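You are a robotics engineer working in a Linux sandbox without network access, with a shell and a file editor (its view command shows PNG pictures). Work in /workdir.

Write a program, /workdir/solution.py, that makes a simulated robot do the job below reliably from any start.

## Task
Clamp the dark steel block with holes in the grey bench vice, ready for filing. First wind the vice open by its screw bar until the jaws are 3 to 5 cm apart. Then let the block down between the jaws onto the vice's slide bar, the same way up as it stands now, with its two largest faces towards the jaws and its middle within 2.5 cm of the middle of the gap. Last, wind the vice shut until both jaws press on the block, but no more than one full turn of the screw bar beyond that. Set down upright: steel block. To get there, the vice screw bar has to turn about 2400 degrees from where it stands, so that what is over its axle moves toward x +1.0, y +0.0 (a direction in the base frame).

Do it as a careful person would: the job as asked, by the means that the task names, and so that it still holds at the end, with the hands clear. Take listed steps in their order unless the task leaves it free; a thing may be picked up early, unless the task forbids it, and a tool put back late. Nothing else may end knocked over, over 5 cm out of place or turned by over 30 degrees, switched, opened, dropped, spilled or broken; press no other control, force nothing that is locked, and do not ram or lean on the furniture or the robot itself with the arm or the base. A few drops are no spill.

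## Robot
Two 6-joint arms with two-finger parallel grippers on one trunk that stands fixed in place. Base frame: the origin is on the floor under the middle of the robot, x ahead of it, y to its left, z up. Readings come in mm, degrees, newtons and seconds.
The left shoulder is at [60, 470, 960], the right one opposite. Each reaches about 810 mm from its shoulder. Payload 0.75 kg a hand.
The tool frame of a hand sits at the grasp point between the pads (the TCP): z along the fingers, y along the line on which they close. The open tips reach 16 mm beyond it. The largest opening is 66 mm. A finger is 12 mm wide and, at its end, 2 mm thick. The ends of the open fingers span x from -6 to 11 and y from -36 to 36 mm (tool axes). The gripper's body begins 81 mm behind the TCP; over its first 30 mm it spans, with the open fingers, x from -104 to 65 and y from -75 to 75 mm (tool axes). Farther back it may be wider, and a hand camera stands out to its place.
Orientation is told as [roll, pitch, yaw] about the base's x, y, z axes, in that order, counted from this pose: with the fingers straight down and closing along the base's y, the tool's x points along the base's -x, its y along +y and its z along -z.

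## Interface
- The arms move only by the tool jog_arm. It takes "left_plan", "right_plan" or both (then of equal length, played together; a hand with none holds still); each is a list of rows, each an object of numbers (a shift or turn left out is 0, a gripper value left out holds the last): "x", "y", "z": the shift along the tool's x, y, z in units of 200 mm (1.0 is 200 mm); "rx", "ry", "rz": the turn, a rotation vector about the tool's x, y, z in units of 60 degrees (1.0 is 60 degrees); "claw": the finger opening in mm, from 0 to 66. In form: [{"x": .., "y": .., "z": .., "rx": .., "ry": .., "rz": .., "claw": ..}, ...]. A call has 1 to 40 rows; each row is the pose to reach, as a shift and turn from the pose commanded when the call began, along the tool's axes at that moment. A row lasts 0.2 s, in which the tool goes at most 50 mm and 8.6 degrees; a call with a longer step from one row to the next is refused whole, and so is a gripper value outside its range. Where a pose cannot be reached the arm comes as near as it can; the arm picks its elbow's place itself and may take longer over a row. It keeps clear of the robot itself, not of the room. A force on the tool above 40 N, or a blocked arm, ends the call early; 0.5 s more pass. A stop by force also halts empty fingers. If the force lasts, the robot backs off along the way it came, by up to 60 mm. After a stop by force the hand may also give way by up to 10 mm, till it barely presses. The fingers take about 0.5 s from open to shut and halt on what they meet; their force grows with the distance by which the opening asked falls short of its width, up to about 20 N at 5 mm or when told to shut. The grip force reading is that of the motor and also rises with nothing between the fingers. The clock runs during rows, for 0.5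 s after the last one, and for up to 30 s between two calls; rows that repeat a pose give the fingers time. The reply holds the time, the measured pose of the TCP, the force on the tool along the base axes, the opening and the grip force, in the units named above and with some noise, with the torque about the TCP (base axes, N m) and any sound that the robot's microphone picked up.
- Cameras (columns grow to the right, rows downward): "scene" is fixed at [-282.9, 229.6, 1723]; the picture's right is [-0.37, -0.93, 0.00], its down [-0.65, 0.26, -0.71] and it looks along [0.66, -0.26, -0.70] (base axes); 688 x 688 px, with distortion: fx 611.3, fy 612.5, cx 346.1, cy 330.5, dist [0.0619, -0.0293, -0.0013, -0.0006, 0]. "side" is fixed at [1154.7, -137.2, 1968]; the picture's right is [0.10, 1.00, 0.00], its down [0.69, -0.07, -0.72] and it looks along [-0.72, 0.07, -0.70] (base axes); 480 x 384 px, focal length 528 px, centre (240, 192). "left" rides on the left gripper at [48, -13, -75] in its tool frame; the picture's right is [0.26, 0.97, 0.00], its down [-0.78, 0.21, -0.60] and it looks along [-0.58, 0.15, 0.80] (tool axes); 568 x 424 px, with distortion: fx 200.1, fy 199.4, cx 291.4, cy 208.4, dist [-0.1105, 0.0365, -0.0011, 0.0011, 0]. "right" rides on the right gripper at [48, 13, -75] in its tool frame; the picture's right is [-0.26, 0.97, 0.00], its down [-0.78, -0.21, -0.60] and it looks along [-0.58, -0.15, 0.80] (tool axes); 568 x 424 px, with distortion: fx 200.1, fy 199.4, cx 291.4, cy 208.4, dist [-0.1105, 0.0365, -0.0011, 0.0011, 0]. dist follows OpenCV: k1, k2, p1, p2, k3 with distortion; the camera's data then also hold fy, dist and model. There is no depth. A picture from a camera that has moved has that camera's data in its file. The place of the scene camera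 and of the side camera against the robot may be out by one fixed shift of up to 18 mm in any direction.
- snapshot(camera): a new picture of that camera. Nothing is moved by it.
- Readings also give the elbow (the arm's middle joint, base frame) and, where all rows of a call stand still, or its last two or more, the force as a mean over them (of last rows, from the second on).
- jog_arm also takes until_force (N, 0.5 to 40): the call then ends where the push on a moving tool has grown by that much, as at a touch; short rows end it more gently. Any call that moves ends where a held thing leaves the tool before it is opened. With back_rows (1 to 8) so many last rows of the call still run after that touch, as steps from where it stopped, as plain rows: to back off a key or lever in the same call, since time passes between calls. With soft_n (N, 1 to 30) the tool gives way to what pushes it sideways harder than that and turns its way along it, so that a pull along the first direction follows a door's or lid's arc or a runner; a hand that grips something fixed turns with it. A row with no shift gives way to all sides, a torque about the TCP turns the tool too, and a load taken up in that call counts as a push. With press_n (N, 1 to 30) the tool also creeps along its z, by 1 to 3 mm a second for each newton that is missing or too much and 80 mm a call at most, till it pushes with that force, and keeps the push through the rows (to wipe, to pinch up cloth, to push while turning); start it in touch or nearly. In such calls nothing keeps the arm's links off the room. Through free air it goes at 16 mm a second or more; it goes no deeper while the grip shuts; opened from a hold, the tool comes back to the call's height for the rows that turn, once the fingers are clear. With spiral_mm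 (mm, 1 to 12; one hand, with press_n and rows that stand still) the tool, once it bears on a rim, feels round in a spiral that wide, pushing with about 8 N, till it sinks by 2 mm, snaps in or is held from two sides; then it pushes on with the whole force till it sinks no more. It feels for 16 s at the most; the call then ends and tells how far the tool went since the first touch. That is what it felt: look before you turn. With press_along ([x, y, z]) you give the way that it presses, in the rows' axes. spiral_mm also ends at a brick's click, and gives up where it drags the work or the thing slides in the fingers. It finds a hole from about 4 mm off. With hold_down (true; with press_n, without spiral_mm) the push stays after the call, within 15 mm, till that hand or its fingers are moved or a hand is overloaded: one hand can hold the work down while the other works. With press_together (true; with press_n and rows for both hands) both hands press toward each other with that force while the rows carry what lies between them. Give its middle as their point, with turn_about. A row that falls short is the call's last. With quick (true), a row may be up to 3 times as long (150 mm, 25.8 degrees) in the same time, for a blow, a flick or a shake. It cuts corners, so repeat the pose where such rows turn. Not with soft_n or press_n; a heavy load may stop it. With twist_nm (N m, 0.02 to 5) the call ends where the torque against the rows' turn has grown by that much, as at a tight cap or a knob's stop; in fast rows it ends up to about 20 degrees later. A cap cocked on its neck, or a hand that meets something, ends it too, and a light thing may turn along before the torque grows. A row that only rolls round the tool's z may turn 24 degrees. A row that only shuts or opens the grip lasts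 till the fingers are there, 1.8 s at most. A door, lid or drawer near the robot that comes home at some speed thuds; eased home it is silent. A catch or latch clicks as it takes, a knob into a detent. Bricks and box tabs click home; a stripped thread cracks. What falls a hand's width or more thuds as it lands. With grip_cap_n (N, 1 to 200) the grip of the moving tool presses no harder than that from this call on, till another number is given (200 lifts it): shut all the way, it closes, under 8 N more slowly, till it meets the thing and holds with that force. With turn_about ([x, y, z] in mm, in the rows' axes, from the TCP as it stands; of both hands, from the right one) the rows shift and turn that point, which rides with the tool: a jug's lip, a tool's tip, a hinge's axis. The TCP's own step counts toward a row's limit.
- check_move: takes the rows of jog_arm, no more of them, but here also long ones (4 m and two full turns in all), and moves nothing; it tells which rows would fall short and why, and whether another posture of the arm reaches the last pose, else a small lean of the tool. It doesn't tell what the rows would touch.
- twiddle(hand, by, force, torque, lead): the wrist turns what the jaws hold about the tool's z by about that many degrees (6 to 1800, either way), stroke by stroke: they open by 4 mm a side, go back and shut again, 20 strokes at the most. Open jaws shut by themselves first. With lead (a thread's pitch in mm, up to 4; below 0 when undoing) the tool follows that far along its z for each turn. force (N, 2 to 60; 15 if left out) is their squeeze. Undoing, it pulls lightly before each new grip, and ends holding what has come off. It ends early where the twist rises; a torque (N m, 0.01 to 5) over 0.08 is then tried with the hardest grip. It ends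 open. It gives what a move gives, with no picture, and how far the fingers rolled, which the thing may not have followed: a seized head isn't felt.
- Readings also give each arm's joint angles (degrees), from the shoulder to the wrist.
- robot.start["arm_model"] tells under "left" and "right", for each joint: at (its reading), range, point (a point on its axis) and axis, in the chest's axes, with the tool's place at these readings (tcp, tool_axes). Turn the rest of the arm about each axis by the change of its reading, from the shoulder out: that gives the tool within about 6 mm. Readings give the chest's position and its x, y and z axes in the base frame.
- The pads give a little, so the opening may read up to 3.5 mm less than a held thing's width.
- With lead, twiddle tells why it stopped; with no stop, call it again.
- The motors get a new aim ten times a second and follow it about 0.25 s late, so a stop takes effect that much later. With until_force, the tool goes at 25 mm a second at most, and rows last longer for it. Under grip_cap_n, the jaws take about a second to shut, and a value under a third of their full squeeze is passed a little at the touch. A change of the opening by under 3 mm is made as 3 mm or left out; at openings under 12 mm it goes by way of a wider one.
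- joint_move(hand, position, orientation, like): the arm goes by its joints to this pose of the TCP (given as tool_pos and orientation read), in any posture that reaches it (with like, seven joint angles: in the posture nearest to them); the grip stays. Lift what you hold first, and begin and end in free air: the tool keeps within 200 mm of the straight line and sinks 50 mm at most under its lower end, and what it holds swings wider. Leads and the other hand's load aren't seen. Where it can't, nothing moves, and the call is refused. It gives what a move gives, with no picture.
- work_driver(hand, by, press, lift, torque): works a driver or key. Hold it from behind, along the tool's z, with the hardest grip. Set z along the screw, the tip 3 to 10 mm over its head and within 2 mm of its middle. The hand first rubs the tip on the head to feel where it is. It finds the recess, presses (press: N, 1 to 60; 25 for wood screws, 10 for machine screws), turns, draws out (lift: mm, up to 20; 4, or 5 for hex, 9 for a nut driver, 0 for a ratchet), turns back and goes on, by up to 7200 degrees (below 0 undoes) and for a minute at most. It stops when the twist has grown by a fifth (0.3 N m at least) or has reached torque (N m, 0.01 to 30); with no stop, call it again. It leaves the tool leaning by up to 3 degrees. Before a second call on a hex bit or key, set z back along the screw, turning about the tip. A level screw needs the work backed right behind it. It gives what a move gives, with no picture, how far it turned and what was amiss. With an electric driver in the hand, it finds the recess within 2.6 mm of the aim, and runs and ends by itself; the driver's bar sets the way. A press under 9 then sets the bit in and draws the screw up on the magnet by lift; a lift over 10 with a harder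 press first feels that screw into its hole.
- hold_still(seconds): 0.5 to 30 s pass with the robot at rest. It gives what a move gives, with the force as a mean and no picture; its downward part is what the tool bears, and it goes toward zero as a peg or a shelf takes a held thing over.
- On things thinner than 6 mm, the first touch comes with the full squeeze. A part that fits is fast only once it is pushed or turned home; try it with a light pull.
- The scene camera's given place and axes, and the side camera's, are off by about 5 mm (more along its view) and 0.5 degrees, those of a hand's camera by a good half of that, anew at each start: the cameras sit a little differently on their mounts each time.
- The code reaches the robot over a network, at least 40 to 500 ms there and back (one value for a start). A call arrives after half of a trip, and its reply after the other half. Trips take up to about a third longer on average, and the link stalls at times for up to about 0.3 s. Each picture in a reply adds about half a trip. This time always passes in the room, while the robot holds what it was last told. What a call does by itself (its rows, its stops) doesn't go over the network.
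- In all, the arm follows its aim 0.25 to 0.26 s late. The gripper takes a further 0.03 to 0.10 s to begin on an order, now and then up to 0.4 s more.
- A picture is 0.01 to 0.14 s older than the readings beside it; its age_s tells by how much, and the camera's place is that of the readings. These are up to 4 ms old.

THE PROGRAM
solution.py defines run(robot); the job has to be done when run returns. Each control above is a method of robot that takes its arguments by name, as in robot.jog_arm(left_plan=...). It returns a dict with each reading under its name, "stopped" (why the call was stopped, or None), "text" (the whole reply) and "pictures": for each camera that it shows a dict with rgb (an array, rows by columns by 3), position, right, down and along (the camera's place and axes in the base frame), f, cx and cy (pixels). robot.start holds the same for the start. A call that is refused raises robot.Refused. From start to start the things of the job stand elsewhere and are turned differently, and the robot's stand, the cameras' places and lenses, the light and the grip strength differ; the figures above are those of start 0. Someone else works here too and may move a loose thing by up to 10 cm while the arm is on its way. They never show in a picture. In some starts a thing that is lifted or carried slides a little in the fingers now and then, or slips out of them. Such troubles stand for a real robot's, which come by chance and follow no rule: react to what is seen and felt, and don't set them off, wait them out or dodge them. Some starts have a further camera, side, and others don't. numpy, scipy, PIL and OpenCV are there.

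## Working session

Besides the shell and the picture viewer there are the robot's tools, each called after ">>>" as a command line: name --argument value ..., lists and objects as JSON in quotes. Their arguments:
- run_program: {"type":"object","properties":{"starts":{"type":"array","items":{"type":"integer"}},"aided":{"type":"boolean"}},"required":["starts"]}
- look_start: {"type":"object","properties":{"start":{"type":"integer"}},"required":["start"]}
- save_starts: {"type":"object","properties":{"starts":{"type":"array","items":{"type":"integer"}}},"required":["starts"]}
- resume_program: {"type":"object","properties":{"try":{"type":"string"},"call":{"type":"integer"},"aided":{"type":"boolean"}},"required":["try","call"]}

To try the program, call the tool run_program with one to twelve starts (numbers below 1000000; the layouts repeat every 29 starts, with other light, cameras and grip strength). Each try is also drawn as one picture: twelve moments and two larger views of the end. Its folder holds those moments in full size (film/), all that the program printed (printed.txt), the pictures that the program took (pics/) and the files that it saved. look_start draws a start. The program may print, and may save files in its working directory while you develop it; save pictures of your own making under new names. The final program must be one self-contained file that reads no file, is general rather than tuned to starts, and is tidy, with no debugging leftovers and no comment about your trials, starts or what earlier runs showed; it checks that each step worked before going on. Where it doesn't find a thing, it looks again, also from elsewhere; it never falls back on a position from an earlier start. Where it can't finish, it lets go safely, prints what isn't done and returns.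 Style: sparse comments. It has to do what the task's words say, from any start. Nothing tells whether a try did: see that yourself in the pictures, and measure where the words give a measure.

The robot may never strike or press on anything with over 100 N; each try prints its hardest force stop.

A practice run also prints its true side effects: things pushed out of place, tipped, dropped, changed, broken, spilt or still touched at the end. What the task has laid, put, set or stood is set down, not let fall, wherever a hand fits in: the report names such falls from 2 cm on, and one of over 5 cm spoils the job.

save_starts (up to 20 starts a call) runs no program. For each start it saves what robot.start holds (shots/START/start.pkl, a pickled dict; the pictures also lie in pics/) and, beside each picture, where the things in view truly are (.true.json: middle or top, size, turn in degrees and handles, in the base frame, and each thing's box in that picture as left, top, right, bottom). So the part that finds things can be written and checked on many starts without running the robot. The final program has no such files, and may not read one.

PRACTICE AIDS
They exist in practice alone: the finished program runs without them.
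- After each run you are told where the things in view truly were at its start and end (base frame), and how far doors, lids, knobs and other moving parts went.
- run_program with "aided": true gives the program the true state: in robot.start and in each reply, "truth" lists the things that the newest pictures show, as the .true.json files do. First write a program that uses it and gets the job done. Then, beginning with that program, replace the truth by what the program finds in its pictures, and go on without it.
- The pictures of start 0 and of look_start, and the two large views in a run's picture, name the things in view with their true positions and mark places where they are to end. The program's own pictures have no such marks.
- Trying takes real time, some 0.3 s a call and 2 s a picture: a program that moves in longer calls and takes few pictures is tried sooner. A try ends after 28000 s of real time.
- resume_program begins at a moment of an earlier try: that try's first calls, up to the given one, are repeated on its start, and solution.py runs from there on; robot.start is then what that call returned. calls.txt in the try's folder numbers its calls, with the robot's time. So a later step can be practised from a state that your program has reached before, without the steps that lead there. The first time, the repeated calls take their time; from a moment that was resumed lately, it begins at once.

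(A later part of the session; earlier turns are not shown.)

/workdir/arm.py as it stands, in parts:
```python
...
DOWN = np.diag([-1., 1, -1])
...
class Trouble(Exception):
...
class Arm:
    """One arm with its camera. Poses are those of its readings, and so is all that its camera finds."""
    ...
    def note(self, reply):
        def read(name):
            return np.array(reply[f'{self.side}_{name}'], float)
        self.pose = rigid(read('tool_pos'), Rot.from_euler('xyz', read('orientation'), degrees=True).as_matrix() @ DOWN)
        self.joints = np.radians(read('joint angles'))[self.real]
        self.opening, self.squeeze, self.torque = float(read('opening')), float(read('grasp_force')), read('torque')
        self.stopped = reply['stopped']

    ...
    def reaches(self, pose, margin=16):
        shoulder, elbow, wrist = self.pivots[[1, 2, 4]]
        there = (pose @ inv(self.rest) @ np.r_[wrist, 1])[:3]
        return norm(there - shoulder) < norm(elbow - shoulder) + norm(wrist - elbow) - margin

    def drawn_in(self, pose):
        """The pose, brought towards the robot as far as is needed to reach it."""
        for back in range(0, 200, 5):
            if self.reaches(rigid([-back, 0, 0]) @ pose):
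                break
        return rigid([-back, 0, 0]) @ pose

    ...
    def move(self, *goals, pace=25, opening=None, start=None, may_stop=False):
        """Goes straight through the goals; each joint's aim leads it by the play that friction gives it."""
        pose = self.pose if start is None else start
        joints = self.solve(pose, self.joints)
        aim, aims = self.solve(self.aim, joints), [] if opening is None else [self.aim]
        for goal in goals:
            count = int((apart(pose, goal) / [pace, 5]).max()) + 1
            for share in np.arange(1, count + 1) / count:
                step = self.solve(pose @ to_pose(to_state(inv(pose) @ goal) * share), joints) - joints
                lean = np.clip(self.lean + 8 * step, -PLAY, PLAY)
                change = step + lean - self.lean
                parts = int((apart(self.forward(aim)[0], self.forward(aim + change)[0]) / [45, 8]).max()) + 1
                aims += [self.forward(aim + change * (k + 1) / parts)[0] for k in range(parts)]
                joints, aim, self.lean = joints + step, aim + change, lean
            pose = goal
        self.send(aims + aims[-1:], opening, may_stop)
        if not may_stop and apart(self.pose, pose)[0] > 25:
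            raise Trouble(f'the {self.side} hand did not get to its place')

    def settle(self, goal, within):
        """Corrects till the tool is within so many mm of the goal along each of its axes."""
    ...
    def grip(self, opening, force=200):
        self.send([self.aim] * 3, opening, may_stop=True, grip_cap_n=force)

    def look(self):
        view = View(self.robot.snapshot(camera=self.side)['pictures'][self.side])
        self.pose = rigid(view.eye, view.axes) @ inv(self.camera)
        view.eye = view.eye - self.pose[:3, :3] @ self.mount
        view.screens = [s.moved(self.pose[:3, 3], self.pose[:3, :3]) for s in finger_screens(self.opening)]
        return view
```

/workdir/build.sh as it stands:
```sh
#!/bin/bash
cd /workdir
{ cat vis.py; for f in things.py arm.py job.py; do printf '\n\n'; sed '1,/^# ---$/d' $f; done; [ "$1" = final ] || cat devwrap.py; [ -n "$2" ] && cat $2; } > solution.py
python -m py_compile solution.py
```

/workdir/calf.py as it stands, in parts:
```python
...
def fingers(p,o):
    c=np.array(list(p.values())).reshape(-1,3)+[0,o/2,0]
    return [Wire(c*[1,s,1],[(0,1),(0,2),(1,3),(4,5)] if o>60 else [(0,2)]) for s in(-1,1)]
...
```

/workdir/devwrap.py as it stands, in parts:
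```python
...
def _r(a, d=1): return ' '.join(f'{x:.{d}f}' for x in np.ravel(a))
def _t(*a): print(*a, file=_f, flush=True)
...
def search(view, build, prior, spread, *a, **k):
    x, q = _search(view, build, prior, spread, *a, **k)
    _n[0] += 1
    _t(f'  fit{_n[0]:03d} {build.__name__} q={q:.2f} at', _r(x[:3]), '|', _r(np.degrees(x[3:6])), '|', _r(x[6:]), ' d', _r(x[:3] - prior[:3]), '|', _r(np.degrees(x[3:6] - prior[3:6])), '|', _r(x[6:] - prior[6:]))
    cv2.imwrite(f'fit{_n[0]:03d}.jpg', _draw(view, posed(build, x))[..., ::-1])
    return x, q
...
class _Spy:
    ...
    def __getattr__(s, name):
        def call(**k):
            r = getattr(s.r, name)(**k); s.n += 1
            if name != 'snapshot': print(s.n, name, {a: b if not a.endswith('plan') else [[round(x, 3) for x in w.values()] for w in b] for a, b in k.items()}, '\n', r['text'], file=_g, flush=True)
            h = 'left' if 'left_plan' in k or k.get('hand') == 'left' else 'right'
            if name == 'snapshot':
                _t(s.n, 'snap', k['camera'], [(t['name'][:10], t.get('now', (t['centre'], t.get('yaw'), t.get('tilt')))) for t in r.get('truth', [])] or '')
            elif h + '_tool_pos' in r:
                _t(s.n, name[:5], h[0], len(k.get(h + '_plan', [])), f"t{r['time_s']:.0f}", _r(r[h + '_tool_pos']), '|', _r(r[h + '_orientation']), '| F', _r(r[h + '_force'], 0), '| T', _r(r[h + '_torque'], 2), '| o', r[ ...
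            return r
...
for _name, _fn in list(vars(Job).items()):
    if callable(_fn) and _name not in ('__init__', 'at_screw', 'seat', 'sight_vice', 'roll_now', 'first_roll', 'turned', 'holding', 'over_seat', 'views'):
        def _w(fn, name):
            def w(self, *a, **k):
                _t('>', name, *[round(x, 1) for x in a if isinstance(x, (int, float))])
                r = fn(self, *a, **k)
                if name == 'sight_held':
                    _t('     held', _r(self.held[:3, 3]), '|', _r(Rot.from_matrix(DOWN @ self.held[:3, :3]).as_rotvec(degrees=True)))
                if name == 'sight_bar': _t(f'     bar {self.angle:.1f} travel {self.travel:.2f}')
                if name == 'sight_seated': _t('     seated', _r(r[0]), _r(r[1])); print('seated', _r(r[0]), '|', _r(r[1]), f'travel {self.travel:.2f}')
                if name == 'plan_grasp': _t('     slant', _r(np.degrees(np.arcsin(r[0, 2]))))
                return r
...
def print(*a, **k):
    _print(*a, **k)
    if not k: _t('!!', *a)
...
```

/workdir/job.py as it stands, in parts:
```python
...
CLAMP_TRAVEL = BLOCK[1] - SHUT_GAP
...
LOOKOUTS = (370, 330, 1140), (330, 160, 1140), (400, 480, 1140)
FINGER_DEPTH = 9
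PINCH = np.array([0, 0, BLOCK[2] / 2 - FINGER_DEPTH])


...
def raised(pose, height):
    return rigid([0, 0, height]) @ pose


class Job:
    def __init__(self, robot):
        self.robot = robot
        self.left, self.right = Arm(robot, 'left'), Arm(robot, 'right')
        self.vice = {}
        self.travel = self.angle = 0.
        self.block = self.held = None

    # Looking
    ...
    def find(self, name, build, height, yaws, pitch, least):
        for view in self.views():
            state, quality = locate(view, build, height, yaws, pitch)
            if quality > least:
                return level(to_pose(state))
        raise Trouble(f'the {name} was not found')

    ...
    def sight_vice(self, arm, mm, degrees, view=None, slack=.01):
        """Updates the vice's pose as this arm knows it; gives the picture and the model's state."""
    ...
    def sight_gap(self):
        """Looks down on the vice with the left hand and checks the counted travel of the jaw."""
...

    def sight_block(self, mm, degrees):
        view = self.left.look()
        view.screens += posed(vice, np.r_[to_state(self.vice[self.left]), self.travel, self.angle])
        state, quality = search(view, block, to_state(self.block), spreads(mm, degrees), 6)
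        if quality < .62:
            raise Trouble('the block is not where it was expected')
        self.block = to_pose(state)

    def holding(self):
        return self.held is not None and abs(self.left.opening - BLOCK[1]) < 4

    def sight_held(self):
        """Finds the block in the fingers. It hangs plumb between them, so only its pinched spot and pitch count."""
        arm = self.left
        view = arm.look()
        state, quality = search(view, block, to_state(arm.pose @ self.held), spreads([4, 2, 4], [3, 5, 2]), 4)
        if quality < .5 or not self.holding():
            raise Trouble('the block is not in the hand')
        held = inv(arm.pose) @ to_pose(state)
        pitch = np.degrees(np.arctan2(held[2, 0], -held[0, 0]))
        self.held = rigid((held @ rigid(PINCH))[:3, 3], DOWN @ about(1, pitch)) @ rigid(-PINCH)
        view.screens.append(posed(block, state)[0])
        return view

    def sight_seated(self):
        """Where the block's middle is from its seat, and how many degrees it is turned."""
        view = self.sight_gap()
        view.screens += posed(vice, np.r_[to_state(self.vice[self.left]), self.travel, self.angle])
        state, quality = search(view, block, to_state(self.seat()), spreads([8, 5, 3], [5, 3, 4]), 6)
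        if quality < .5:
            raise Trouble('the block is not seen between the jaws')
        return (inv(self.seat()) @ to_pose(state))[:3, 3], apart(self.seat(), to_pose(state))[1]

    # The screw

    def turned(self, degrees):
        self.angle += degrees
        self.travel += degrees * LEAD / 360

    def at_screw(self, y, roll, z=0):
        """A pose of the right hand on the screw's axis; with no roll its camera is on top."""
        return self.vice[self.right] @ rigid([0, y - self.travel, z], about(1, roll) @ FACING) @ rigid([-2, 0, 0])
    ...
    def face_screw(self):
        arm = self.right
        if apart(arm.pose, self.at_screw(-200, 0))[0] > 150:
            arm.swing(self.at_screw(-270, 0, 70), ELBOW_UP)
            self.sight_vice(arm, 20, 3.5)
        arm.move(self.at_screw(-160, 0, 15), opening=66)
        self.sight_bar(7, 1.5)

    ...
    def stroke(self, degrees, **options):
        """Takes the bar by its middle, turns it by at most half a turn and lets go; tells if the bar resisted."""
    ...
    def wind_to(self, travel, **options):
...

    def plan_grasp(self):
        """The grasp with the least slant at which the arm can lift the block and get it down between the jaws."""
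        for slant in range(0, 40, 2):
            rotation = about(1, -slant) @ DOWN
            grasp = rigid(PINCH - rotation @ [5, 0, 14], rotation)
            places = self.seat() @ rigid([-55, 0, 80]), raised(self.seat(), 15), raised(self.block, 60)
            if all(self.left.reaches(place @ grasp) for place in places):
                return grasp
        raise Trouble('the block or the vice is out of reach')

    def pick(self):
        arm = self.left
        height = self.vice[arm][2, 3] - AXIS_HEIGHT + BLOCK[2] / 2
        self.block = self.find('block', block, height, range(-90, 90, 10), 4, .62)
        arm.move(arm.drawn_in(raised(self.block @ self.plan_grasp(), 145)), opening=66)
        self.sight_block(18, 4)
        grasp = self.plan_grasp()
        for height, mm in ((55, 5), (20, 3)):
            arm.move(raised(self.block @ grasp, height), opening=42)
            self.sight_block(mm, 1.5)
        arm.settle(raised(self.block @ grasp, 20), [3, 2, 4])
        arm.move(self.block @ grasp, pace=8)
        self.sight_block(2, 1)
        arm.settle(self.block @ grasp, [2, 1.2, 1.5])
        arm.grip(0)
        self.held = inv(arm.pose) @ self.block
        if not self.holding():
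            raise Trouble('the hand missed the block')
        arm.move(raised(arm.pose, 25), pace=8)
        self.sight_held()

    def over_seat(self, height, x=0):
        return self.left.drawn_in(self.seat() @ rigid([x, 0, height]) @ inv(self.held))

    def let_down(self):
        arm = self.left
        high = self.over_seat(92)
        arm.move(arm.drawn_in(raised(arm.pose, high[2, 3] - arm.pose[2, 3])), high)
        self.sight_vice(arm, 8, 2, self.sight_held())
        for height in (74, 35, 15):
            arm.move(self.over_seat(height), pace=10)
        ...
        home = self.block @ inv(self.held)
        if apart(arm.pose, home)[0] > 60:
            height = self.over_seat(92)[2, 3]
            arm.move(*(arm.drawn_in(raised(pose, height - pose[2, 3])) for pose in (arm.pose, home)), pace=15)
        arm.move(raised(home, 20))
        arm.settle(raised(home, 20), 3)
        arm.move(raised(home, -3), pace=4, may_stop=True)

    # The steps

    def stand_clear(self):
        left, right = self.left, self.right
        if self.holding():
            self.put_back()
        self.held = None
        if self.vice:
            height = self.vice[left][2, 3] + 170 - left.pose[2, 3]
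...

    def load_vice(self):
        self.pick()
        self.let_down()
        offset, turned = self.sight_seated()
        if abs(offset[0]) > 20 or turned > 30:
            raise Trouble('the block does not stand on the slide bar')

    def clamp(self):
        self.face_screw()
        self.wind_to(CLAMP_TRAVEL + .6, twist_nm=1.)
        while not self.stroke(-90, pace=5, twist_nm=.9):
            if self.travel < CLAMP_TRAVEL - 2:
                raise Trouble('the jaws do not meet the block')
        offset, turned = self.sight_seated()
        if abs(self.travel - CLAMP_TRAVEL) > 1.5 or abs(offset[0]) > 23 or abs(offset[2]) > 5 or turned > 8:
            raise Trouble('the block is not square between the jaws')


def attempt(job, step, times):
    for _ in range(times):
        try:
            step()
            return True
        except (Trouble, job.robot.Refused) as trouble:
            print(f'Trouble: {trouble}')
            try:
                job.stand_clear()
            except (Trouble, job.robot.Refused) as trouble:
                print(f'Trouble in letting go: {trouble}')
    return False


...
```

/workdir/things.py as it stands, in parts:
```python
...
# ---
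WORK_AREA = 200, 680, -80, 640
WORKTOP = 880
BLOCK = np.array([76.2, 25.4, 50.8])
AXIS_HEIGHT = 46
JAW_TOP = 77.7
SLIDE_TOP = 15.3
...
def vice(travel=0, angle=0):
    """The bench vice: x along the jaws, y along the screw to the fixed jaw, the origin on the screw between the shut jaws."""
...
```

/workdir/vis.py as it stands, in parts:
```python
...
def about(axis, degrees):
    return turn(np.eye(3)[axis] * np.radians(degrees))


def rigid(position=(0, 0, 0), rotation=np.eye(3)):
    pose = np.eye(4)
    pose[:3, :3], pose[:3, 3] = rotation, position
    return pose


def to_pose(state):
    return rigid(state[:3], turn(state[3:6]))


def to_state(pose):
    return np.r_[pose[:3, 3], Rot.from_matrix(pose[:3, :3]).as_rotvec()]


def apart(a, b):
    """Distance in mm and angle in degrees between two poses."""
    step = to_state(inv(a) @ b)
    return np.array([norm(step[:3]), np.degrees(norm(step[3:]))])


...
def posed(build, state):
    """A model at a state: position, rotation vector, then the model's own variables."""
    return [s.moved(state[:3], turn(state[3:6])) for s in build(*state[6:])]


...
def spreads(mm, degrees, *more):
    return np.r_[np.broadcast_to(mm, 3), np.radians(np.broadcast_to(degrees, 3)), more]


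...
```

View /workdir/runs/010_start16/film.png

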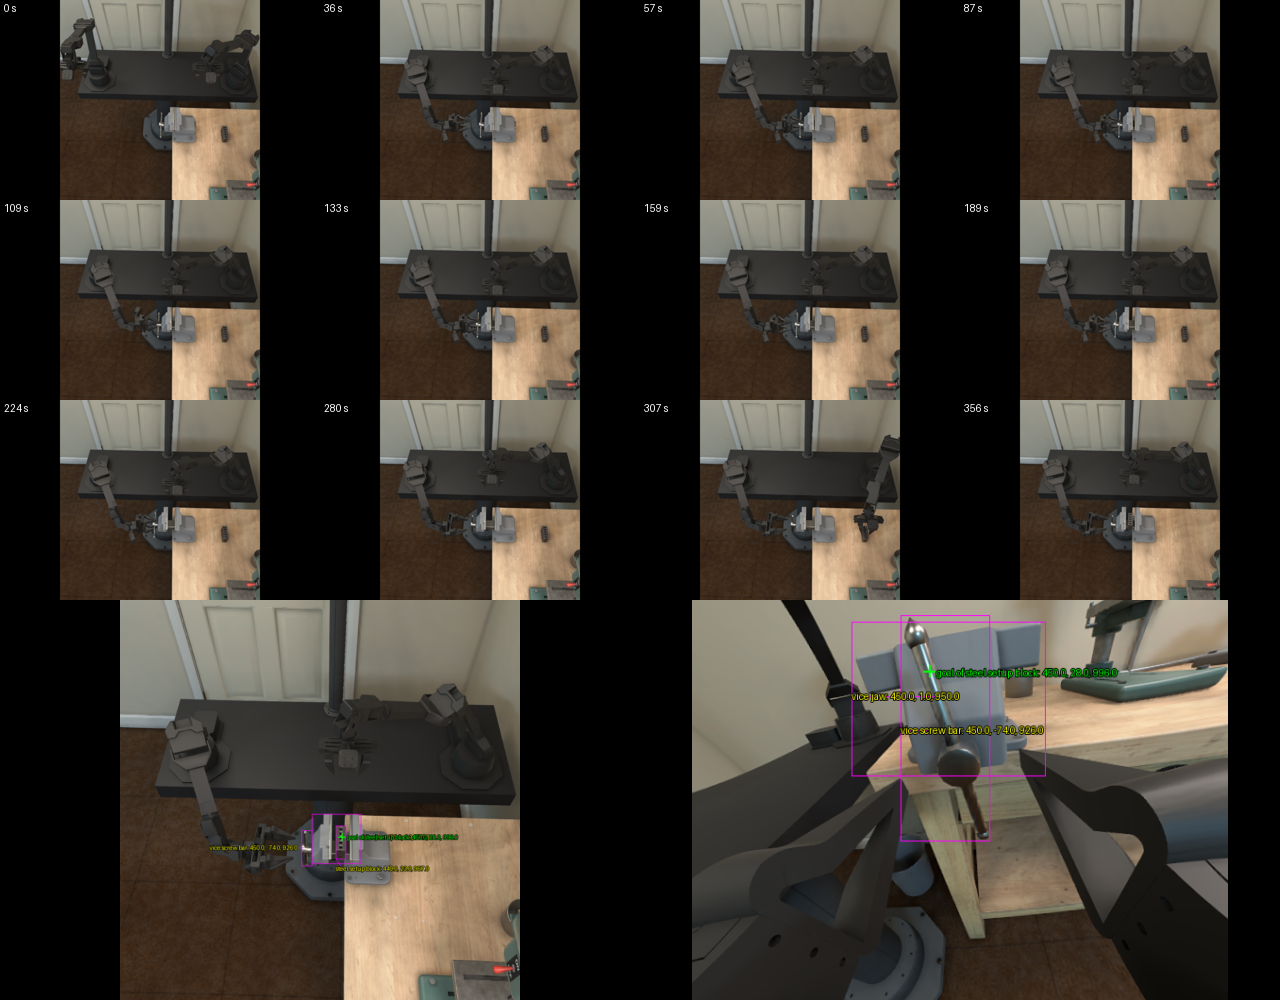

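```bash
cd /workdir; tail -28 runs/010_start16/calls.txt | cut -c1-150; grep -A12 '^41 ' runs/010_start16/texts.txt | cut -c1-400
cat > x4.py <<'E'
def _run(robot):
    def show(tag):
        r = robot.snapshot(camera='left')
        print(tag, r.get('left_opening'), r.get('left_grasp_force'), [(t['centre'], t['tilt'], t['yaw']) for t in r['truth'] if 'block' in t['name']])
    def claw(o, n=3, cap=200):
        r = robot.jog_arm(left_plan=[{'claw': o}] * n, grip_cap_n=cap)
        print('  claw', o, cap, r['left_opening'], r['left_grasp_force'], r['stopped'], r['left_tool_pos'])
    claw(0, 3, 1); show('cap1')
    robot.hold_still(seconds=10); show('10s')
    for o in (23.5, 24, 24.4, 24.7, 25, 25.2, 25.4, 25.6):
        claw(o, 5, 200); show(o)
        claw(0, 3, 1)
    claw(30, 3, 200); show('open')
E
./build.sh dev x4.py
```

```text
141 320.4 s snapshot
142 323.5 s jog_arm
143 323.8 s snapshot
144 327.1 s jog_arm
145 327.4 s snapshot
146 330.2 s jog_arm
147 331.4 s jog_arm
148 331.7 s snapshot
149 334.4 s jog_arm
150 334.6 s snapshot
151 336.1 s jog_arm
152 336.4 s snapshot
153 337.9 s jog_arm
154 338.1 s snapshot
155 339.6 s jog_arm
156 339.9 s snapshot
157 341.4 s jog_arm
158 341.7 s snapshot
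159 343.3 s jog_arm
160 343.6 s snapshot
161 345.0 s jog_arm
162 345.3 s snapshot
163 346.8 s jog_arm
164 347.1 s snapshot
165 348.6 s jog_arm
166 353.0 s jog_arm
167 355.4 s jog_arm
168 355.8 s snapshot
41 jog_arm {'left_plan': [[0.0, 0.0, 0.0, -0.0, 0.0, -0.0, 0.0], [0.0, 0.0, 0.0, -0.0, 0.0, -0.0, 0.0], [0.0, 0.0, 0.0, -0.0, 0.0, -0.0, 0.0]], 'grip_cap_n': 1} 
 time_s: 346.8
left_tool_pos: [446.5, 17.6, 1007.8]
left_orientation: [-0.4, -24.8, -1.1]
left_force: [-0.8, 5.6, -9.2]
left_mean force: [-2.16, 5.9, -9.32]
left_torque: [-0.1, -0.26, -0.12]
left_opening: 25.4
left_grasp_force: 3.5
left_joint angles: [56.1, 42.3, 0.0, 38.7, -20.0, 84.3, 54.3]
left_elbow: [197.0, 265.8, 1142.1]
right_tool_pos: [468.0, -134.5, 937.5]
right_orientation: [129.0, 85.4, 33.9]
```

>>> resume_program --try "010_start16" --call 148 --aided true

```text
start 16: the program ran to its end; ended at 380 s after 30 calls; force stops 0; side effects: none; picture: runs/011_start16/film.png
truly, at the start (base frame, mm): vice screw bar middle [450.0, -27.0, 926.0], turned to -0.0 degrees (shut 0.0, open 200.0); steel setup block middle [487.0, 331.0, 905.0], turned 0.0 degrees; vice jaw middle [450.0, 48.0, 950.0], slid to -0.0 (shut 0.0, open 80.0)
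truly, at the end (base frame, mm): vice screw bar middle [450.0, -74.0, 926.0], turned to 2782.2 degrees (shut 0.0, open 200.0); steel setup block middle [445.0, 18.0, 967.0], turned 0.0 degrees; vice jaw middle [450.0, 1.0, 950.0], slid to 46.4 (shut 0.0, open 80.0)
truly, parts that move: vice screw bar turns from 0 (shut) to 200 (open) degrees: -0 at the start, -0 to 2782.2 on the way, 2782.2 at the end; vice jaw slides from 0 (shut) to 80 (open) mm: -0 at the start, -0 to 46.4 on the way, 46.4 at the end; drill chuck turns from 0 (shut) to 360 (open) degrees: 0 at the start, 0 to 0 on the way, 0 at the end; left machine bench drawer slides from 0 (shut) to 425 (open) mm: 0 at the start, 0 to 0 on the way, 0 at the end
  claw 0 1 25.3 3.2 None [447.7, 17.7, 1006.6]
cap1 None None [([450.0, 22.0, 994.0], 0, 0.0)]
10s None None [([449.0, 22.0, 992.0], 1, 0.0)]
  claw 23.5 200 25.3 13.0 None [445.9, 17.3, 1007.5]
23.5 None None [([448.0, 22.0, 992.0], 1, 0.0)]
  claw 0 1 25.3 4.0 None [446.0, 17.3, 1007.6]
  claw 24 200 25.3 9.9 None [446.0, 17.3, 1007.6]
24 None None [([448.0, 22.0, 992.0], 1, 0.0)]
  claw 0 1 25.3 3.9 None [446.0, 17.3, 1007.6]
  claw 24.4 200 25.3 6.9 None [446.0, 17.3, 1007.7]
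24.4 None None [([448.0, 22.0, 992.0], 1, 0.0)]
  claw 0 1 25.3 3.7 None [446.0, 17.3, 1007.6]
  claw 24.7 200 25.3 3.0 None [446.0, 17.3, 1007.7]
24.7 None None [([448.0, 22.0, 992.0], 1, 0.0)]
  claw 0 1 25.4 3.4 None [446.0, 17.3, 1007.7]
  claw 25 200 25.1 31.8 None [444.9, 15.9, 1010.0]
25 None None [([447.0, 21.0, 994.0], 1, 0.0)]
  claw 0 1 25.4 3.3 None [443.2, 14.6, 1013.3]
  claw 25.2 200 25.6 0.0 None [443.8, 15.7, 1014.7]
25.2 None None [([445.0, 19.0, 967.0], 0, 0.0)]
  claw 0 1 0.0 25.8 None [443.7, 13.7, 1014.2]
  claw 25.4 200 24.9 0.2 None [443.7, 13.8, 1014.1]
25.4 None None [([445.0, 19.0, 967.0], 0, 0.0)]
  claw 0 1 0.0 18.0 None [443.3, 13.7, 1014.4]
  claw 25.6 200 25.9 0.1 None [443.5, 13.8, 1014.6]
25.6 None None [([445.0, 18.0, 967.0], 0, 0.0)]
  claw 0 1 0.0 4.5 None [443.2, 14.2, 1016.4]
  claw 30 200 30.0 0.1 None [443.8, 14.5, 1018.4]
open None None [([445.0, 18.0, 967.0], 0, 0.0)]
real 38 cpu 1
```

```bash
cd /workdir; cat > x4.py <<'E'
def _run(robot):
    def show(tag):
        r = robot.snapshot(camera='left')
        print(tag, [(t['centre'], t['tilt'], t['yaw']) for t in r['truth'] if 'block' in t['name']])
    def claw(o, n=3, cap=200):
        r = robot.jog_arm(left_plan=[{'claw': o}] * n, grip_cap_n=cap)
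        print('  claw', o, cap, r['left_opening'], r['left_grasp_force'], r['stopped'], r['left_tool_pos'])
    claw(0, 3, 1); show('cap1')
    for k in range(4):
        r = robot.hold_still(seconds=20); print(r['left_opening'], r['left_grasp_force'], r['left_tool_pos']); show('20s')
    for o in (24.7, 24.8, 24.9):
        claw(o, 5, 1); show(o)
        r = robot.hold_still(seconds=10); print(r['left_opening'], r['left_grasp_force'], r['left_tool_pos']); show('10s')
    claw(30, 3, 200); show('open')
E
./build.sh dev x4.py
```

```text
(no output)
```

>>> resume_program --try "010_start16" --call 148 --aided true

```text
start 16: the program ran to its end; ended at 461 s after 24 calls; force stops 0; side effects: none; picture: runs/012_start16/film.png
truly, at the start (base frame, mm): vice screw bar middle [450.0, -27.0, 926.0], turned to -0.0 degrees (shut 0.0, open 200.0); steel setup block middle [487.0, 331.0, 905.0], turned 0.0 degrees; vice jaw middle [450.0, 48.0, 950.0], slid to -0.0 (shut 0.0, open 80.0)
truly, at the end (base frame, mm): vice screw bar middle [450.0, -74.0, 926.0], turned to 2782.2 degrees (shut 0.0, open 200.0); steel setup block middle [449.0, 22.0, 967.0], turned -1.0 degrees; vice jaw middle [450.0, 1.0, 950.0], slid to 46.4 (shut 0.0, open 80.0)
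truly, parts that move: vice screw bar turns from 0 (shut) to 200 (open) degrees: -0 at the start, -0 to 2782.2 on the way, 2782.2 at the end; vice jaw slides from 0 (shut) to 80 (open) mm: -0 at the start, -0 to 46.4 on the way, 46.4 at the end
  claw 0 1 25.3 3.2 None [447.7, 17.5, 1006.9]
cap1 [([450.0, 22.0, 994.0], 0, 0.0)]
25.4 3.0 [446.1, 17.4, 1007.5]
20s [([449.0, 22.0, 986.0], 2, 0.0)]
25.4 2.8 [445.7, 17.3, 1007.6]
20s [([448.0, 22.0, 978.0], 2, 0.0)]
25.4 3.3 [445.6, 17.3, 1007.7]
20s [([448.0, 22.0, 973.0], 2, 0.0)]
25.4 3.4 [445.6, 17.3, 1007.7]
20s [([449.0, 22.0, 969.0], 4, 0.0)]
  claw 24.7 1 25.4 3.6 None [445.6, 17.3, 1007.7]
24.7 [([449.0, 22.0, 969.0], 4, 0.0)]
25.4 3.3 [445.6, 17.3, 1007.7]
10s [([449.0, 22.0, 969.0], 4, 0.0)]
  claw 24.8 1 25.4 3.3 None [445.6, 17.3, 1007.7]
24.8 [([449.0, 22.0, 969.0], 4, 0.0)]
25.4 2.8 [445.6, 17.3, 1007.7]
10s [([449.0, 22.0, 969.0], 4, 0.0)]
  claw 24.9 1 25.4 3.1 None [445.6, 17.3, 1007.7]
24.9 [([449.0, 22.0, 969.0], 4, 0.0)]
25.4 3.0 [445.6, 17.3, 1007.8]
10s [([449.0, 22.0, 969.0], 4, 0.0)]
  claw 30 200 30.1 0.1 None [446.0, 17.7, 1011.5]
open [([449.0, 22.0, 967.0], 0, -1.0)]
real 103 cpu 1
```

```bash
cd /workdir; grep -n -A60 '> pick' runs/007_start16/trace.txt | cut -c1-200 | head -90; echo; head -45 runs/010_start16/trace.txt | cut -c1-200
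```

```text
276:> pick
277-> find 908.4 4 0.6
278-123 snap scene [('vice screw', 2782.2), ('steel setu', ([487.0, 331.0, 905.0], 0.0, 0)), ('vice jaw', 46.4)]
279-  fit026 block q=0.85 at 481.3 324.3 905.9 | 1.2 0.5 -0.3 |   d -0.7 2.3 -2.5 | 1.2 0.5 -0.3 | 
280-  fit027 block q=0.86 at 474.4 328.1 892.3 | 0.9 0.6 -0.2 |   d 20.4 6.1 -16.2 | 0.9 0.6 -0.2 | 
281-> plan_grasp
282-     slant 28.0
283-124 jog_a l 17 t297 467.8 331.6 1071.4 | -1.5 -28.0 0.7 | F 15 -6 5 | T 0.07 0.35 0.06 | o 66.0 0.0  
284-     miss(tool) 2.5 3.5 -4.7 | 1.1 -0.0 -0.8
285-> sight_block 18 4
286-125 snap left [('vice screw', 2782.2), ('steel setu', ([487.0, 331.0, 905.0], 0.0, 0)), ('vice jaw', 46.4), ('wood scrap', ([613.0, 507.0, 893.0], -120.0, 0)), ('scrap tin', ([630.0, 498.0, 910.0]
287-  fit028 block q=0.90 at 491.7 329.9 906.7 | 0.6 -1.7 -1.7 |   d 17.4 1.8 14.5 | 0.6 -1.7 -1.5 | 
288-> plan_grasp
289-     slant 28.0
290-126 jog_a l 6 t300 489.4 327.0 996.6 | 0.6 -30.4 -2.1 | F 1 0 7 | T 0.11 0.34 0.10 | o 42.0 0.0  
291-     miss(tool) -2.6 -2.6 -2.9 | 0.1 -0.7 0.0
292-> sight_block 5 1.5
293-127 snap left [('vice screw', 2782.2), ('steel setu', ([487.0, 331.0, 905.0], 0.0, 0)), ('vice jaw', 46.4), ('wood scrap', ([613.0, 507.0, 893.0], -120.0, 0)), ('scrap tin', ([630.0, 498.0, 910.0]
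294-  fit029 block q=0.78 at 489.6 329.1 905.6 | 0.6 -1.6 -2.1 |   d -2.1 -0.8 -1.1 | 0.0 0.1 -0.4 | 
295-128 jog_a l 4 t303 486.7 328.0 955.7 | 0.6 -29.5 -2.5 | F 1 0 6 | T 0.08 0.33 0.13 | o 42.0 0.0  
296-     miss(tool) 0.4 -0.8 0.9 | 0.2 0.1 0.0
297-> sight_block 3 1.5
298-129 snap left [('vice screw', 2782.2), ('steel setu', ([487.0, 331.0, 905.0], 0.0, 0)), ('vice jaw', 46.4), ('wood scrap', ([613.0, 507.0, 893.0], -120.0, 0)), ('scrap tin', ([630.0, 498.0, 910.0]
299-  fit030 block q=0.68 at 488.9 328.2 906.0 | 0.3 -1.6 -2.5 |   d -0.7 -0.8 0.4 | -0.4 0.0 -0.4 | 
300-130 jog_a l 4 t306 485.7 328.6 936.9 | 0.6 -29.5 -2.5 | F 1 0 6 | T 0.09 0.30 0.14 | o 42.0 0.1  
301-     miss(tool) 0.3 0.4 0.0 | -0.3 0.1 -0.1
302-> sight_block 2 1
303-131 snap left [('vice screw', 2782.2), ('steel setu', ([487.0, 331.0, 905.0], 0.0, 0)), ('vice jaw', 46.4), ('wood scrap', ([613.0, 507.0, 893.0], -120.0, 0)), ('scrap tin', ([630.0, 498.0, 910.0]
304-  fit031 block q=0.66 at 488.5 327.9 906.3 | 0.3 -1.8 -2.5 |   d -0.5 -0.3 0.3 | 0.1 -0.3 -0.0 | 
305-132 jog_a l 2 t309 485.4 328.3 936.4 | 0.7 -29.5 -2.6 | F 2 -0 6 | T 0.15 0.42 0.21 | o 25.1 32.9  
306-133 jog_a l 5 t311 482.6 330.1 949.1 | 1.2 -27.9 -3.3 | F 2 -2 -15 | T -0.15 -0.32 -0.13 | o 25.1 32.8  
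307-     miss(tool) 8.6 1.6 9.3 | -0.2 1.6 0.6
308-> sight_held
309-134 snap left [('vice screw', 2782.2), ('steel setu', ([483.0, 333.0, 918.0], -1.0, 1)), ('vice jaw', 46.4), ('wood scrap', ([613.0, 507.0, 893.0], -120.0, 0)), ('scrap tin', ([630.0, 498.0, 910.0
310-  fit032 block q=0.69 at 485.3 330.8 918.7 | 0.1 -0.2 -3.1 |   d 0.4 1.0 -0.2 | -0.6 -0.0 -0.1 | 
311-     held 11.9 0.7 28.1 | 0.0 27.6 0.0
312-> let_down
313-135 jog_a l 21 t317 371.1 15.3 1102.8 | -1.2 -29.8 -0.1 | F -12 26 -18 | T -0.29 -0.02 -0.22 | o 25.1 32.4  
314-     miss(tool) -3.2 2.1 -10.2 | 0.1 -1.1 -0.8
315-> sight_held
316-136 snap left [('vice screw', 2782.2), ('steel setu', ([374.0, 19.0, 1072.0], 1.0, 2)), ('vice jaw', 46.4)]
317-  fit033 block q=0.61 at 374.4 15.5 1072.1 | -1.3 -1.7 -0.5 |   d -0.4 0.1 0.2 | -0.2 0.5 0.2 | 
318-     held 12.2 0.8 27.7 | 0.0 28.1 0.0
319-  fit034 vice q=0.68 at 454.4 38.5 929.3 | -0.0 -1.0 -1.8 | 46.4 2781.5  d 0.3 3.5 0.2 | 0.6 0.1 -0.4 | 0.0 -1.0
320-     block-seat -76.8 -2.4 103.5 | -1.1 -0.7 1.1
321-137 jog_a l 5 t321 399.4 14.2 1073.6 | -0.5 -29.0 -1.4 | F -7 12 -6 | T 0.31 0.08 0.22 | o 25.1 33.3  
322-     miss(tool) -0.3 -0.5 0.7 | 0.3 0.1 -0.3
323-> sight_held
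324-138 snap left [('vice screw', 2782.2), ('steel setu', ([402.0, 19.0, 1042.0], 0.0, 1)), ('vice jaw', 46.4)]
325-  fit035 block q=0.65 at 402.3 14.8 1043.2 | -0.7 -0.4 -1.5 |   d -0.1 -0.0 0.2 | -0.2 0.5 0.1 | 
326-     held 12.2 0.9 27.5 | 0.0 28.6 0.0
327-  fit036 vice q=0.65 at 453.5 39.7 929.4 | -0.0 -1.2 -1.8 | 46.4 2780.9  d -0.9 1.2 0.2 | 0.0 -0.2 0.0 | 0.0 -1.6
328-     block-seat -48.1 -3.3 74.0 | -0.5 0.7 0.1
329-139 jog_a l 7 t326 442.5 15.4 1034.4 | 0.4 -29.4 -1.9 | F -17 24 -13 | T 0.32 0.07 0.16 | o 25.1 32.8  
330-     miss(tool) 0.9 -0.5 0.2 | -0.4 0.3 0.1
331-> sight_held
332-140 snap left [('vice screw', 2782.2), ('steel setu', ([445.0, 20.0, 1004.0], 0.0, 0)), ('vice jaw', 46.4)]
333-  fit037 block q=0.63 at 445.4 15.8 1004.3 | -0.4 -0.8 -1.6 |   d -0.0 -0.2 0.1 | -0.7 0.0 0.1 | 
334-     held 12.2 0.9 27.4 | 0.0 28.6 0.0
335-  fit038 vice q=0.64 at 451.8 41.7 928.9 | 0.2 -1.0 -1.6 | 46.4 2780.8  d -1.7 2.0 -0.5 | 0.2 0.1 0.2 | 0.0 -1.7
336-     block-seat -4.3 -2.3 34.9 | 0.1 0.2 -0.1

!! ['stopped', 'text', 'time_s', 'left_tool_pos', 'left_orientation', 'left_force', 'left_torque', 'left_opening', 'left_grasp_force', 'left_joint angles', 'left_elbow', 'right_tool_pos', 'right_orien
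1 snap right [('vice screw', 2782.2), ('steel setu', ([487.0, 331.0, 905.0], 0.0, 0)), ('vice jaw', 46.4)]
2 snap scene [('vice screw', 2782.2), ('steel setu', ([487.0, 331.0, 905.0], 0.0, 0)), ('vice jaw', 46.4)]
  fit001 <lambda> q=0.93 at -0.0 -1.9 -3.0 | 0.1 0.0 0.2 |   d -0.0 -1.9 -3.0 | 0.1 0.0 0.2 | 
  fit002 <lambda> q=0.89 at -3.0 -3.1 -0.6 | -0.1 -0.2 0.1 |   d -3.0 -3.1 -0.6 | -0.1 -0.2 0.1 | 
> find_vice
> find 926 6 0.5
3 snap scene [('vice screw', 2782.2), ('steel setu', ([487.0, 331.0, 905.0], 0.0, 0)), ('vice jaw', 46.4)]
  fit003 <lambda> q=0.68 at 443.9 39.0 923.4 | 0.8 0.2 0.0 |   d 0.9 2.0 -2.6 | 0.8 0.2 0.0 | 
  fit004 <lambda> q=0.68 at 444.5 38.9 924.6 | 0.7 0.2 0.0 |   d -28.5 1.9 -1.4 | 0.7 0.2 0.0 | 
> sight_gap
4 jog_a l 3 t290 293.3 27.7 1101.4 | -0.7 -10.2 0.5 | F 12 -29 14 | T 0.35 0.10 0.06 | o 66.0 0.1  
     miss(tool) -0.0 2.0 -6.9 | 0.6 -0.2 -0.5
5 snap left [('vice screw', 2782.2), ('steel setu', ([487.0, 331.0, 905.0], 0.0, 0)), ('vice jaw', 46.4)]
  fit005 vice q=0.75 at 454.3 35.7 929.0 | -0.6 -1.1 -1.3 | 46.4 2784.0  d 9.8 -3.2 4.4 | -0.6 -1.1 -1.3 | -0.0 0.0
> pick
> find 908.4 4 0.6
6 snap scene [('vice screw', 2782.2), ('steel setu', ([487.0, 331.0, 905.0], 0.0, 0)), ('vice jaw', 46.4)]
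  fit006 block q=0.84 at 481.5 324.3 906.1 | 1.2 0.4 -0.3 |   d -0.5 2.3 -2.3 | 1.2 0.4 -0.3 | 
  fit007 block q=0.81 at 489.1 320.2 920.6 | 1.3 -0.1 -0.6 |   d -20.9 -1.8 12.2 | 1.3 -0.1 -0.6 | 
> plan_grasp
     slant 24.0
7 jog_a l 17 t302 479.4 326.2 1058.3 | -2.0 -23.0 0.2 | F 10 -5 5 | T 0.23 0.29 0.09 | o 66.0 0.1  
     miss(tool) 2.9 1.9 4.2 | 1.8 1.0 -0.5
> sight_block 18 4
8 snap left [('vice screw', 2782.2), ('steel setu', ([487.0, 331.0, 905.0], 0.0, 0)), ('vice jaw', 46.4), ('wood scrap', ([613.0, 507.0, 893.0], -120.0, 0)), ('scrap tin', ([630.0, 498.0, 910.0], -90.
  fit008 block q=0.86 at 491.6 330.4 906.5 | 0.6 -1.8 -1.7 |   d 10.1 6.2 0.4 | 0.6 -1.8 -1.4 | 
> plan_grasp
     slant 24.0
9 jog_a l 6 t305 490.6 323.9 978.7 | 0.5 -26.6 -2.9 | F 2 -0 6 | T 0.09 0.32 0.07 | o 42.0 0.1  
     miss(tool) -2.9 -6.3 -4.2 | 0.6 -0.8 0.8
> sight_block 5 1.5
10 snap left [('vice screw', 2782.2), ('steel setu', ([487.0, 331.0, 905.0], 0.0, 0)), ('vice jaw', 46.4), ('wood scrap', ([613.0, 507.0, 893.0], -120.0, 0)), ('scrap tin', ([630.0, 498.0, 910.0], -90
  fit009 block q=0.78 at 489.5 329.6 905.5 | 0.6 -1.4 -2.0 |   d -2.0 -0.8 -1.1 | -0.0 0.4 -0.3 | 
11 jog_a l 4 t307 489.1 327.9 937.5 | 1.0 -25.5 -2.5 | F 0 -1 6 | T 0.03 0.32 0.07 | o 42.0 0.0  
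     miss(tool) -0.9 -1.6 0.6 | -0.2 -0.2 0.2
> sight_block 3 1.5
12 snap left [('vice screw', 2782.2), ('steel setu', ([487.0, 331.0, 905.0], 0.0, 0)), ('vice jaw', 46.4), ('wood scrap', ([613.0, 507.0, 893.0], -120.0, 0)), ('scrap tin', ([630.0, 498.0, 910.0], -90
  fit010 block q=0.71 at 488.5 328.9 905.9 | 0.4 -1.8 -2.4 |   d -1.0 -0.7 0.4 | -0.2 -0.4 -0.4 | 
13 jog_a l 4 t310 485.9 329.0 918.5 | 0.5 -25.6 -2.6 | F 2 -1 6 | T 0.20 0.22 0.07 | o 42.0 0.1  
     miss(tool) 0.8 0.1 -0.9 | 0.0 0.1 -0.0
> sight_block 2 1
14 snap left [('vice screw', 2782.2), ('steel setu', ([487.0, 331.0, 905.0], 0.0, 0)), ('vice jaw', 46.4), ('wood scrap', ([613.0, 507.0, 893.0], -120.0, 0)), ('scrap tin', ([630.0, 498.0, 910.0], -90
  fit011 block q=0.69 at 488.4 328.4 906.2 | 0.1 -1.9 -2.6 |   d -0.1 -0.5 0.3 | -0.3 -0.2 -0.2 | 
15 jog_a l 3 t312 485.8 328.9 917.8 | 0.3 -25.6 -2.6 | F 1 -0 5 | T -0.09 0.36 0.05 | o 25.1 32.8  
```

```bash
cd /workdir; cat > t5.py <<'E'
import pickle
from job import *
class R: pass
r = R(); r.start = pickle.load(open('shots/16/start.pkl', 'rb'))
arm = Arm(r, 'left')
for vx, vy in ((454, 39), (454, 90), (404, 39), (354,39)):
  print(vx, vy)
  for depth in (25,):
    P = np.array([0, 0, BLOCK[2] / 2 - depth])
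    for slant in range(0, 44, 4):
        rot = about(1, -slant) @ DOWN
        g = rigid(P - rot @ [5, 0, 14], rot)
        seat = rigid([vx, vy - 23.2, 929 + 40.7])
        out = []
        for y, h in ((45, 95), (0, 95), (0, 78), (0, 40), (0, 25)):
            p = seat @ rigid([0, y, h]) @ g
            out.append(round(p[0, 3] - arm.drawn_in(p)[0, 3]))
        print('  ', depth, slant, out)
E
python t5.py
```

```text
454 39
   25 0 [120, 195, 175, 135, 120]
   25 4 [105, 185, 160, 120, 105]
   25 8 [90, 170, 145, 100, 90]
   25 12 [70, 150, 125, 85, 70]
   25 16 [55, 130, 110, 65, 55]
   25 20 [35, 110, 90, 50, 35]
   25 24 [15, 90, 70, 30, 20]
   25 28 [0, 70, 50, 10, 0]
   25 32 [0, 45, 25, 0, 0]
   25 36 [0, 25, 5, 0, 0]
   25 40 [0, 5, 0, 0, 0]
454 90
   25 0 [60, 110, 95, 60, 50]
   25 4 [45, 95, 80, 45, 35]
   25 8 [25, 80, 65, 30, 20]
   25 12 [10, 65, 45, 15, 5]
   25 16 [0, 45, 30, 0, 0]
   25 20 [0, 25, 10, 0, 0]
   25 24 [0, 10, 0, 0, 0]
   25 28 [0, 0, 0, 0, 0]
   25 32 [0, 0, 0, 0, 0]
   25 36 [0, 0, 0, 0, 0]
   25 40 [0, 0, 0, 0, 0]
404 39
   25 0 [70, 150, 125, 85, 70]
   25 4 [55, 135, 110, 70, 55]
   25 8 [40, 120, 95, 50, 40]
   25 12 [20, 100, 75, 35, 20]
   25 16 [5, 80, 60, 15, 5]
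   25 20 [0, 60, 40, 0, 0]
   25 24 [0, 40, 20, 0, 0]
   25 28 [0, 20, 0, 0, 0]
   25 32 [0, 0, 0, 0, 0]
   25 36 [0, 0, 0, 0, 0]
   25 40 [0, 0, 0, 0, 0]
354 39
   25 0 [20, 100, 75, 35, 20]
   25 4 [5, 85, 60, 20, 5]
   25 8 [0, 70, 45, 0, 0]
   25 12 [0, 50, 25, 0, 0]
   25 16 [0, 30, 10, 0, 0]
   25 20 [0, 10, 0, 0, 0]
   25 24 [0, 0, 0, 0, 0]
   25 28 [0, 0, 0, 0, 0]
   25 32 [0, 0, 0, 0, 0]
   25 36 [0, 0, 0, 0, 0]
   25 40 [0, 0, 0, 0, 0]
```

```bash
cd /workdir; python - <<'E'
import re
s = open('job.py').read()
s = s.replace("""FINGER_DEPTH = 9
PINCH = np.array([0, 0, BLOCK[2] / 2 - FINGER_DEPTH])
""", """FINGER_TIP = np.array([5, 0, 14])
PINCH = np.array([0, 0, 1.])
""")
s = s.replace("self.block = self.held = None\n", "self.block = self.held = self.source = None\n")
s = s.replace("""    def sight_block(self, mm, degrees):
        view = self.left.look()
        view.screens += posed(vice, np.r_[to_state(self.vice[self.left]), self.travel, self.angle])
        state, quality = search(view, block, to_state(self.block), spreads(mm, degrees), 6)
        if quality < .62:
            raise Trouble('the block is not where it was expected')
        self.block = to_pose(state)
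""", """    def fit_block(self, view, prior, mm, degrees):
        screens = view.screens
        view.screens = screens + posed(vice, np.r_[to_state(self.vice[self.left]), self.travel, self.angle])
        state, quality = search(view, block, to_state(prior), spreads(mm, degrees), 6)
        view.screens = screens + posed(block, state)[:1]
        return to_pose(state), quality

    def sight_block(self, mm, degrees, least=.55):
        self.block, quality = self.fit_block(self.left.look(), self.block, mm, degrees)
        if quality < least:
            raise Trouble('the block is not where it was expected')
""")
a, b = s.index("    def sight_held"), s.index("    # The screw")
s = s[:a] + '''    def sight_held(self):
        """Finds the block in the fingers. It hangs plumb between them, so only its pinched spot and pitch count."""
        arm = self.left
        view = arm.look()
        pose, quality = self.fit_block(view, arm.pose @ self.held, [4, 2, 6], [3, 5, 2])
        if quality < .45 or not self.holding():
            raise Trouble('the block is not in the hand')
        held = inv(arm.pose) @ pose
        pitch = np.degrees(np.arctan2(held[2, 0], -held[0, 0]))
        self.held = rigid((held @ rigid(PINCH))[:3, 3], DOWN @ about(1, pitch)) @ rigid(-PINCH)
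        return view

    def seated(self, aside, degrees):
        """Whether the block stands on the slide bar, at most so far from the gap's middle and so much turned."""
        pose, quality = self.fit_block(self.sight_gap(), self.seat(), [8, 5, 3], [5, 3, 4])
        x, y, z = (inv(self.seat()) @ pose)[:3, 3]
        return quality > .55 and np.hypot(x, y) < aside and abs(z) < 5 and apart(self.seat(), pose)[1] < degrees

''' + s[b:]
a, b = s.index("    def plan_grasp"), s.index("    # The steps")
s = s[:a] + '''    def plan_grasp(self):
        """The grasp with the least slant at which the arm can lift the block and get it down between the jaws."""
        for slant in range(0, 40, 2):
            rotation = about(1, -slant) @ DOWN
            grasp = rigid(PINCH - rotation @ FINGER_TIP, rotation)
            if all(self.left.reaches(place @ grasp) for place in (self.seat() @ rigid([-25, 0, 78]), raised(self.block, 60))):
                return grasp
        raise Trouble('the block or the vice is out of reach')

    def pick(self):
        arm = self.left
        height = self.vice[arm][2, 3] - AXIS_HEIGHT + BLOCK[2] / 2
        self.block = self.find('block', block, height, range(-90, 90, 10), 4, .62)
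        arm.move(arm.drawn_in(raised(self.block @ self.plan_grasp(), 160)), opening=66)
        self.sight_block(18, 4, .62)
        grasp = self.plan_grasp()
        for height, mm in ((70, 5), (36, 3)):
            arm.move(raised(self.block @ grasp, height), opening=46)
            self.sight_block(mm, 1.5)
        arm.settle(raised(self.block @ grasp, 36), [3, 2, 4])
        arm.move(self.block @ grasp, pace=10)
        self.sight_block(2, 1, .5)
        arm.settle(self.block @ grasp, [2, 1.5, 2])
        arm.grip(0)
        self.held, self.source = inv(arm.pose) @ self.block, self.block
        if not self.holding():
            raise Trouble('the hand missed the block')
        arm.move(raised(arm.pose, 25), pace=8)
        self.sight_held()

    def over_seat(self, height, y=0):
        return self.left.drawn_in(self.seat() @ rigid([0, y, height]) @ inv(self.held))

    def lowest(self):
        """How high over its seat the block hangs when the fingers are as deep between the jaws as they fit."""
        tip = SLIDE_TOP + BLOCK[2] / 2 + (inv(self.held) @ np.r_[FINGER_TIP, 1])[2]
        return max(JAW_TOP - 15 + 11 * self.held[2, 0] - tip, 0)

    def carry(self):
        arm = self.left
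        high = self.over_seat(95, 45)
        arm.move(arm.drawn_in(raised(arm.pose, high[2, 3] - arm.pose[2, 3])), high)
        self.sight_vice(arm, 8, 2, self.sight_held())
        for above, within in ((None, [4, 3, 5]), (15, [3, 1.5, 3]), (0, [3, 1.5, 2])):
            goal = self.over_seat(78 if above is None else self.lowest() + above)
            arm.move(goal, pace=10)
            arm.settle(goal, within)
            self.sight_vice(arm, 3, 1, self.sight_held())

    def let_down(self):
        """The fingers do not fit far enough between the jaws, so they ease their grip and let the block sink."""
        arm = self.left
        self.block = arm.pose @ self.held
        x, y, above = (inv(self.seat()) @ self.block)[:3, 3]
        if np.hypot(x, y) > 12 or above > self.lowest() + 8:
            raise Trouble('the block does not go down between the jaws')
        clear, high = raised(arm.pose, 25), self.over_seat(self.lowest() + 55)
        self.held = None
        arm.grip(0, force=1)
        for _ in range(12):
            before = above
            arm.wait(15)
            self.block, quality = self.fit_block(arm.look(), self.block, [3, 2, 6], [2, 3, 2])
            above = (inv(self.seat()) @ self.block)[2, 3]
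            if above < 3 or before - above < .7 or arm.opening < BLOCK[1] - 3:
                break
        for slack in (.5, 4):
            arm.grip(BLOCK[1] + slack, force=1)
        arm.move(clear, high, pace=6)

    def put_back(self):
        arm = self.left
        home = self.source @ inv(self.held)
        if apart(arm.pose, home)[0] > 60:
            height = self.over_seat(95)[2, 3]
            arm.move(*(arm.drawn_in(raised(pose, height - pose[2, 3])) for pose in (arm.pose, home)), pace=15)
        arm.move(raised(home, 20))
        arm.settle(raised(home, 20), 3)
        arm.move(raised(home, -3), pace=4, may_stop=True)

''' + s[b:]
a, b = s.index("    def load_vice"), s.index("def attempt")
s = s[:a] + '''    def load_vice(self):
        if self.source is not None and self.seated(20, 30):
            return
        self.pick()
        self.carry()
        self.let_down()
        if not self.seated(20, 30):
            raise Trouble('the block does not stand on the slide bar')

    def clamp(self):
        self.face_screw()
        self.wind_to(CLAMP_TRAVEL + .6, twist_nm=1.)
        while not self.stroke(-90, pace=5, twist_nm=.9):
            if self.travel < CLAMP_TRAVEL - 2:
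                raise Trouble('the jaws do not meet the block')
        if not self.seated(24, 8) or abs(self.travel - CLAMP_TRAVEL) > 1.5:
            raise Trouble('the block is not square between the jaws')


''' + s[b:]
open('job.py', 'w').write(s)
s = open('arm.py').read()
s = s.replace("apart(self.pose, pose)[0] > 25", "apart(self.pose, pose)[0] > 35")
s = s.replace("    def look(self):", """    def wait(self, seconds):
        self.note(self.robot.hold_still(seconds=seconds))

    def look(self):""")
open('arm.py', 'w').write(s)
s = open('things.py').read()
s = s.replace("WORK_AREA = 200, 680, -80, 640", "WORK_AREA = 260, 740, -80, 640")
open('things.py', 'w').write(s)
s = open('devwrap.py').read()
s = s.replace("""                if name == 'sight_seated': _t('     seated', _r(r[0]), _r(r[1])); print('seated', _r(r[0]), '|', _r(r[1]), f'travel {self.travel:.2f}')
""", """                if name == 'seated': print('seated', r, f'travel {self.travel:.2f}')
                if name == 'fit_block':
                    e = to_state(inv(self.seat()) @ r[0])
                    if norm(e[:3]) < 60: _t('     fit-seat', _r(e[:3]), '|', _r(np.degrees(e[3:])))
""").replace("'over_seat', 'views')", "'over_seat', 'views', 'lowest')")
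s = s.replace("h = 'left' if 'left_plan' in k or k.get('hand') == 'left' else 'right'", "h = 'left' if 'left_plan' in k or k.get('hand') == 'left' or name == 'hold_still' else 'right'")
s = s.replace("_t('>', name,", "name != 'fit_block' and _t('>', name,")
s = s.replace("for t in r.get('truth', [])] or '')", "for t in r.get('truth', []) if t['name'][:4] in ('vice', 'stee')] or '')")
open('devwrap.py', 'w').write(s)
E
./build.sh
```

```text
(no output)
```

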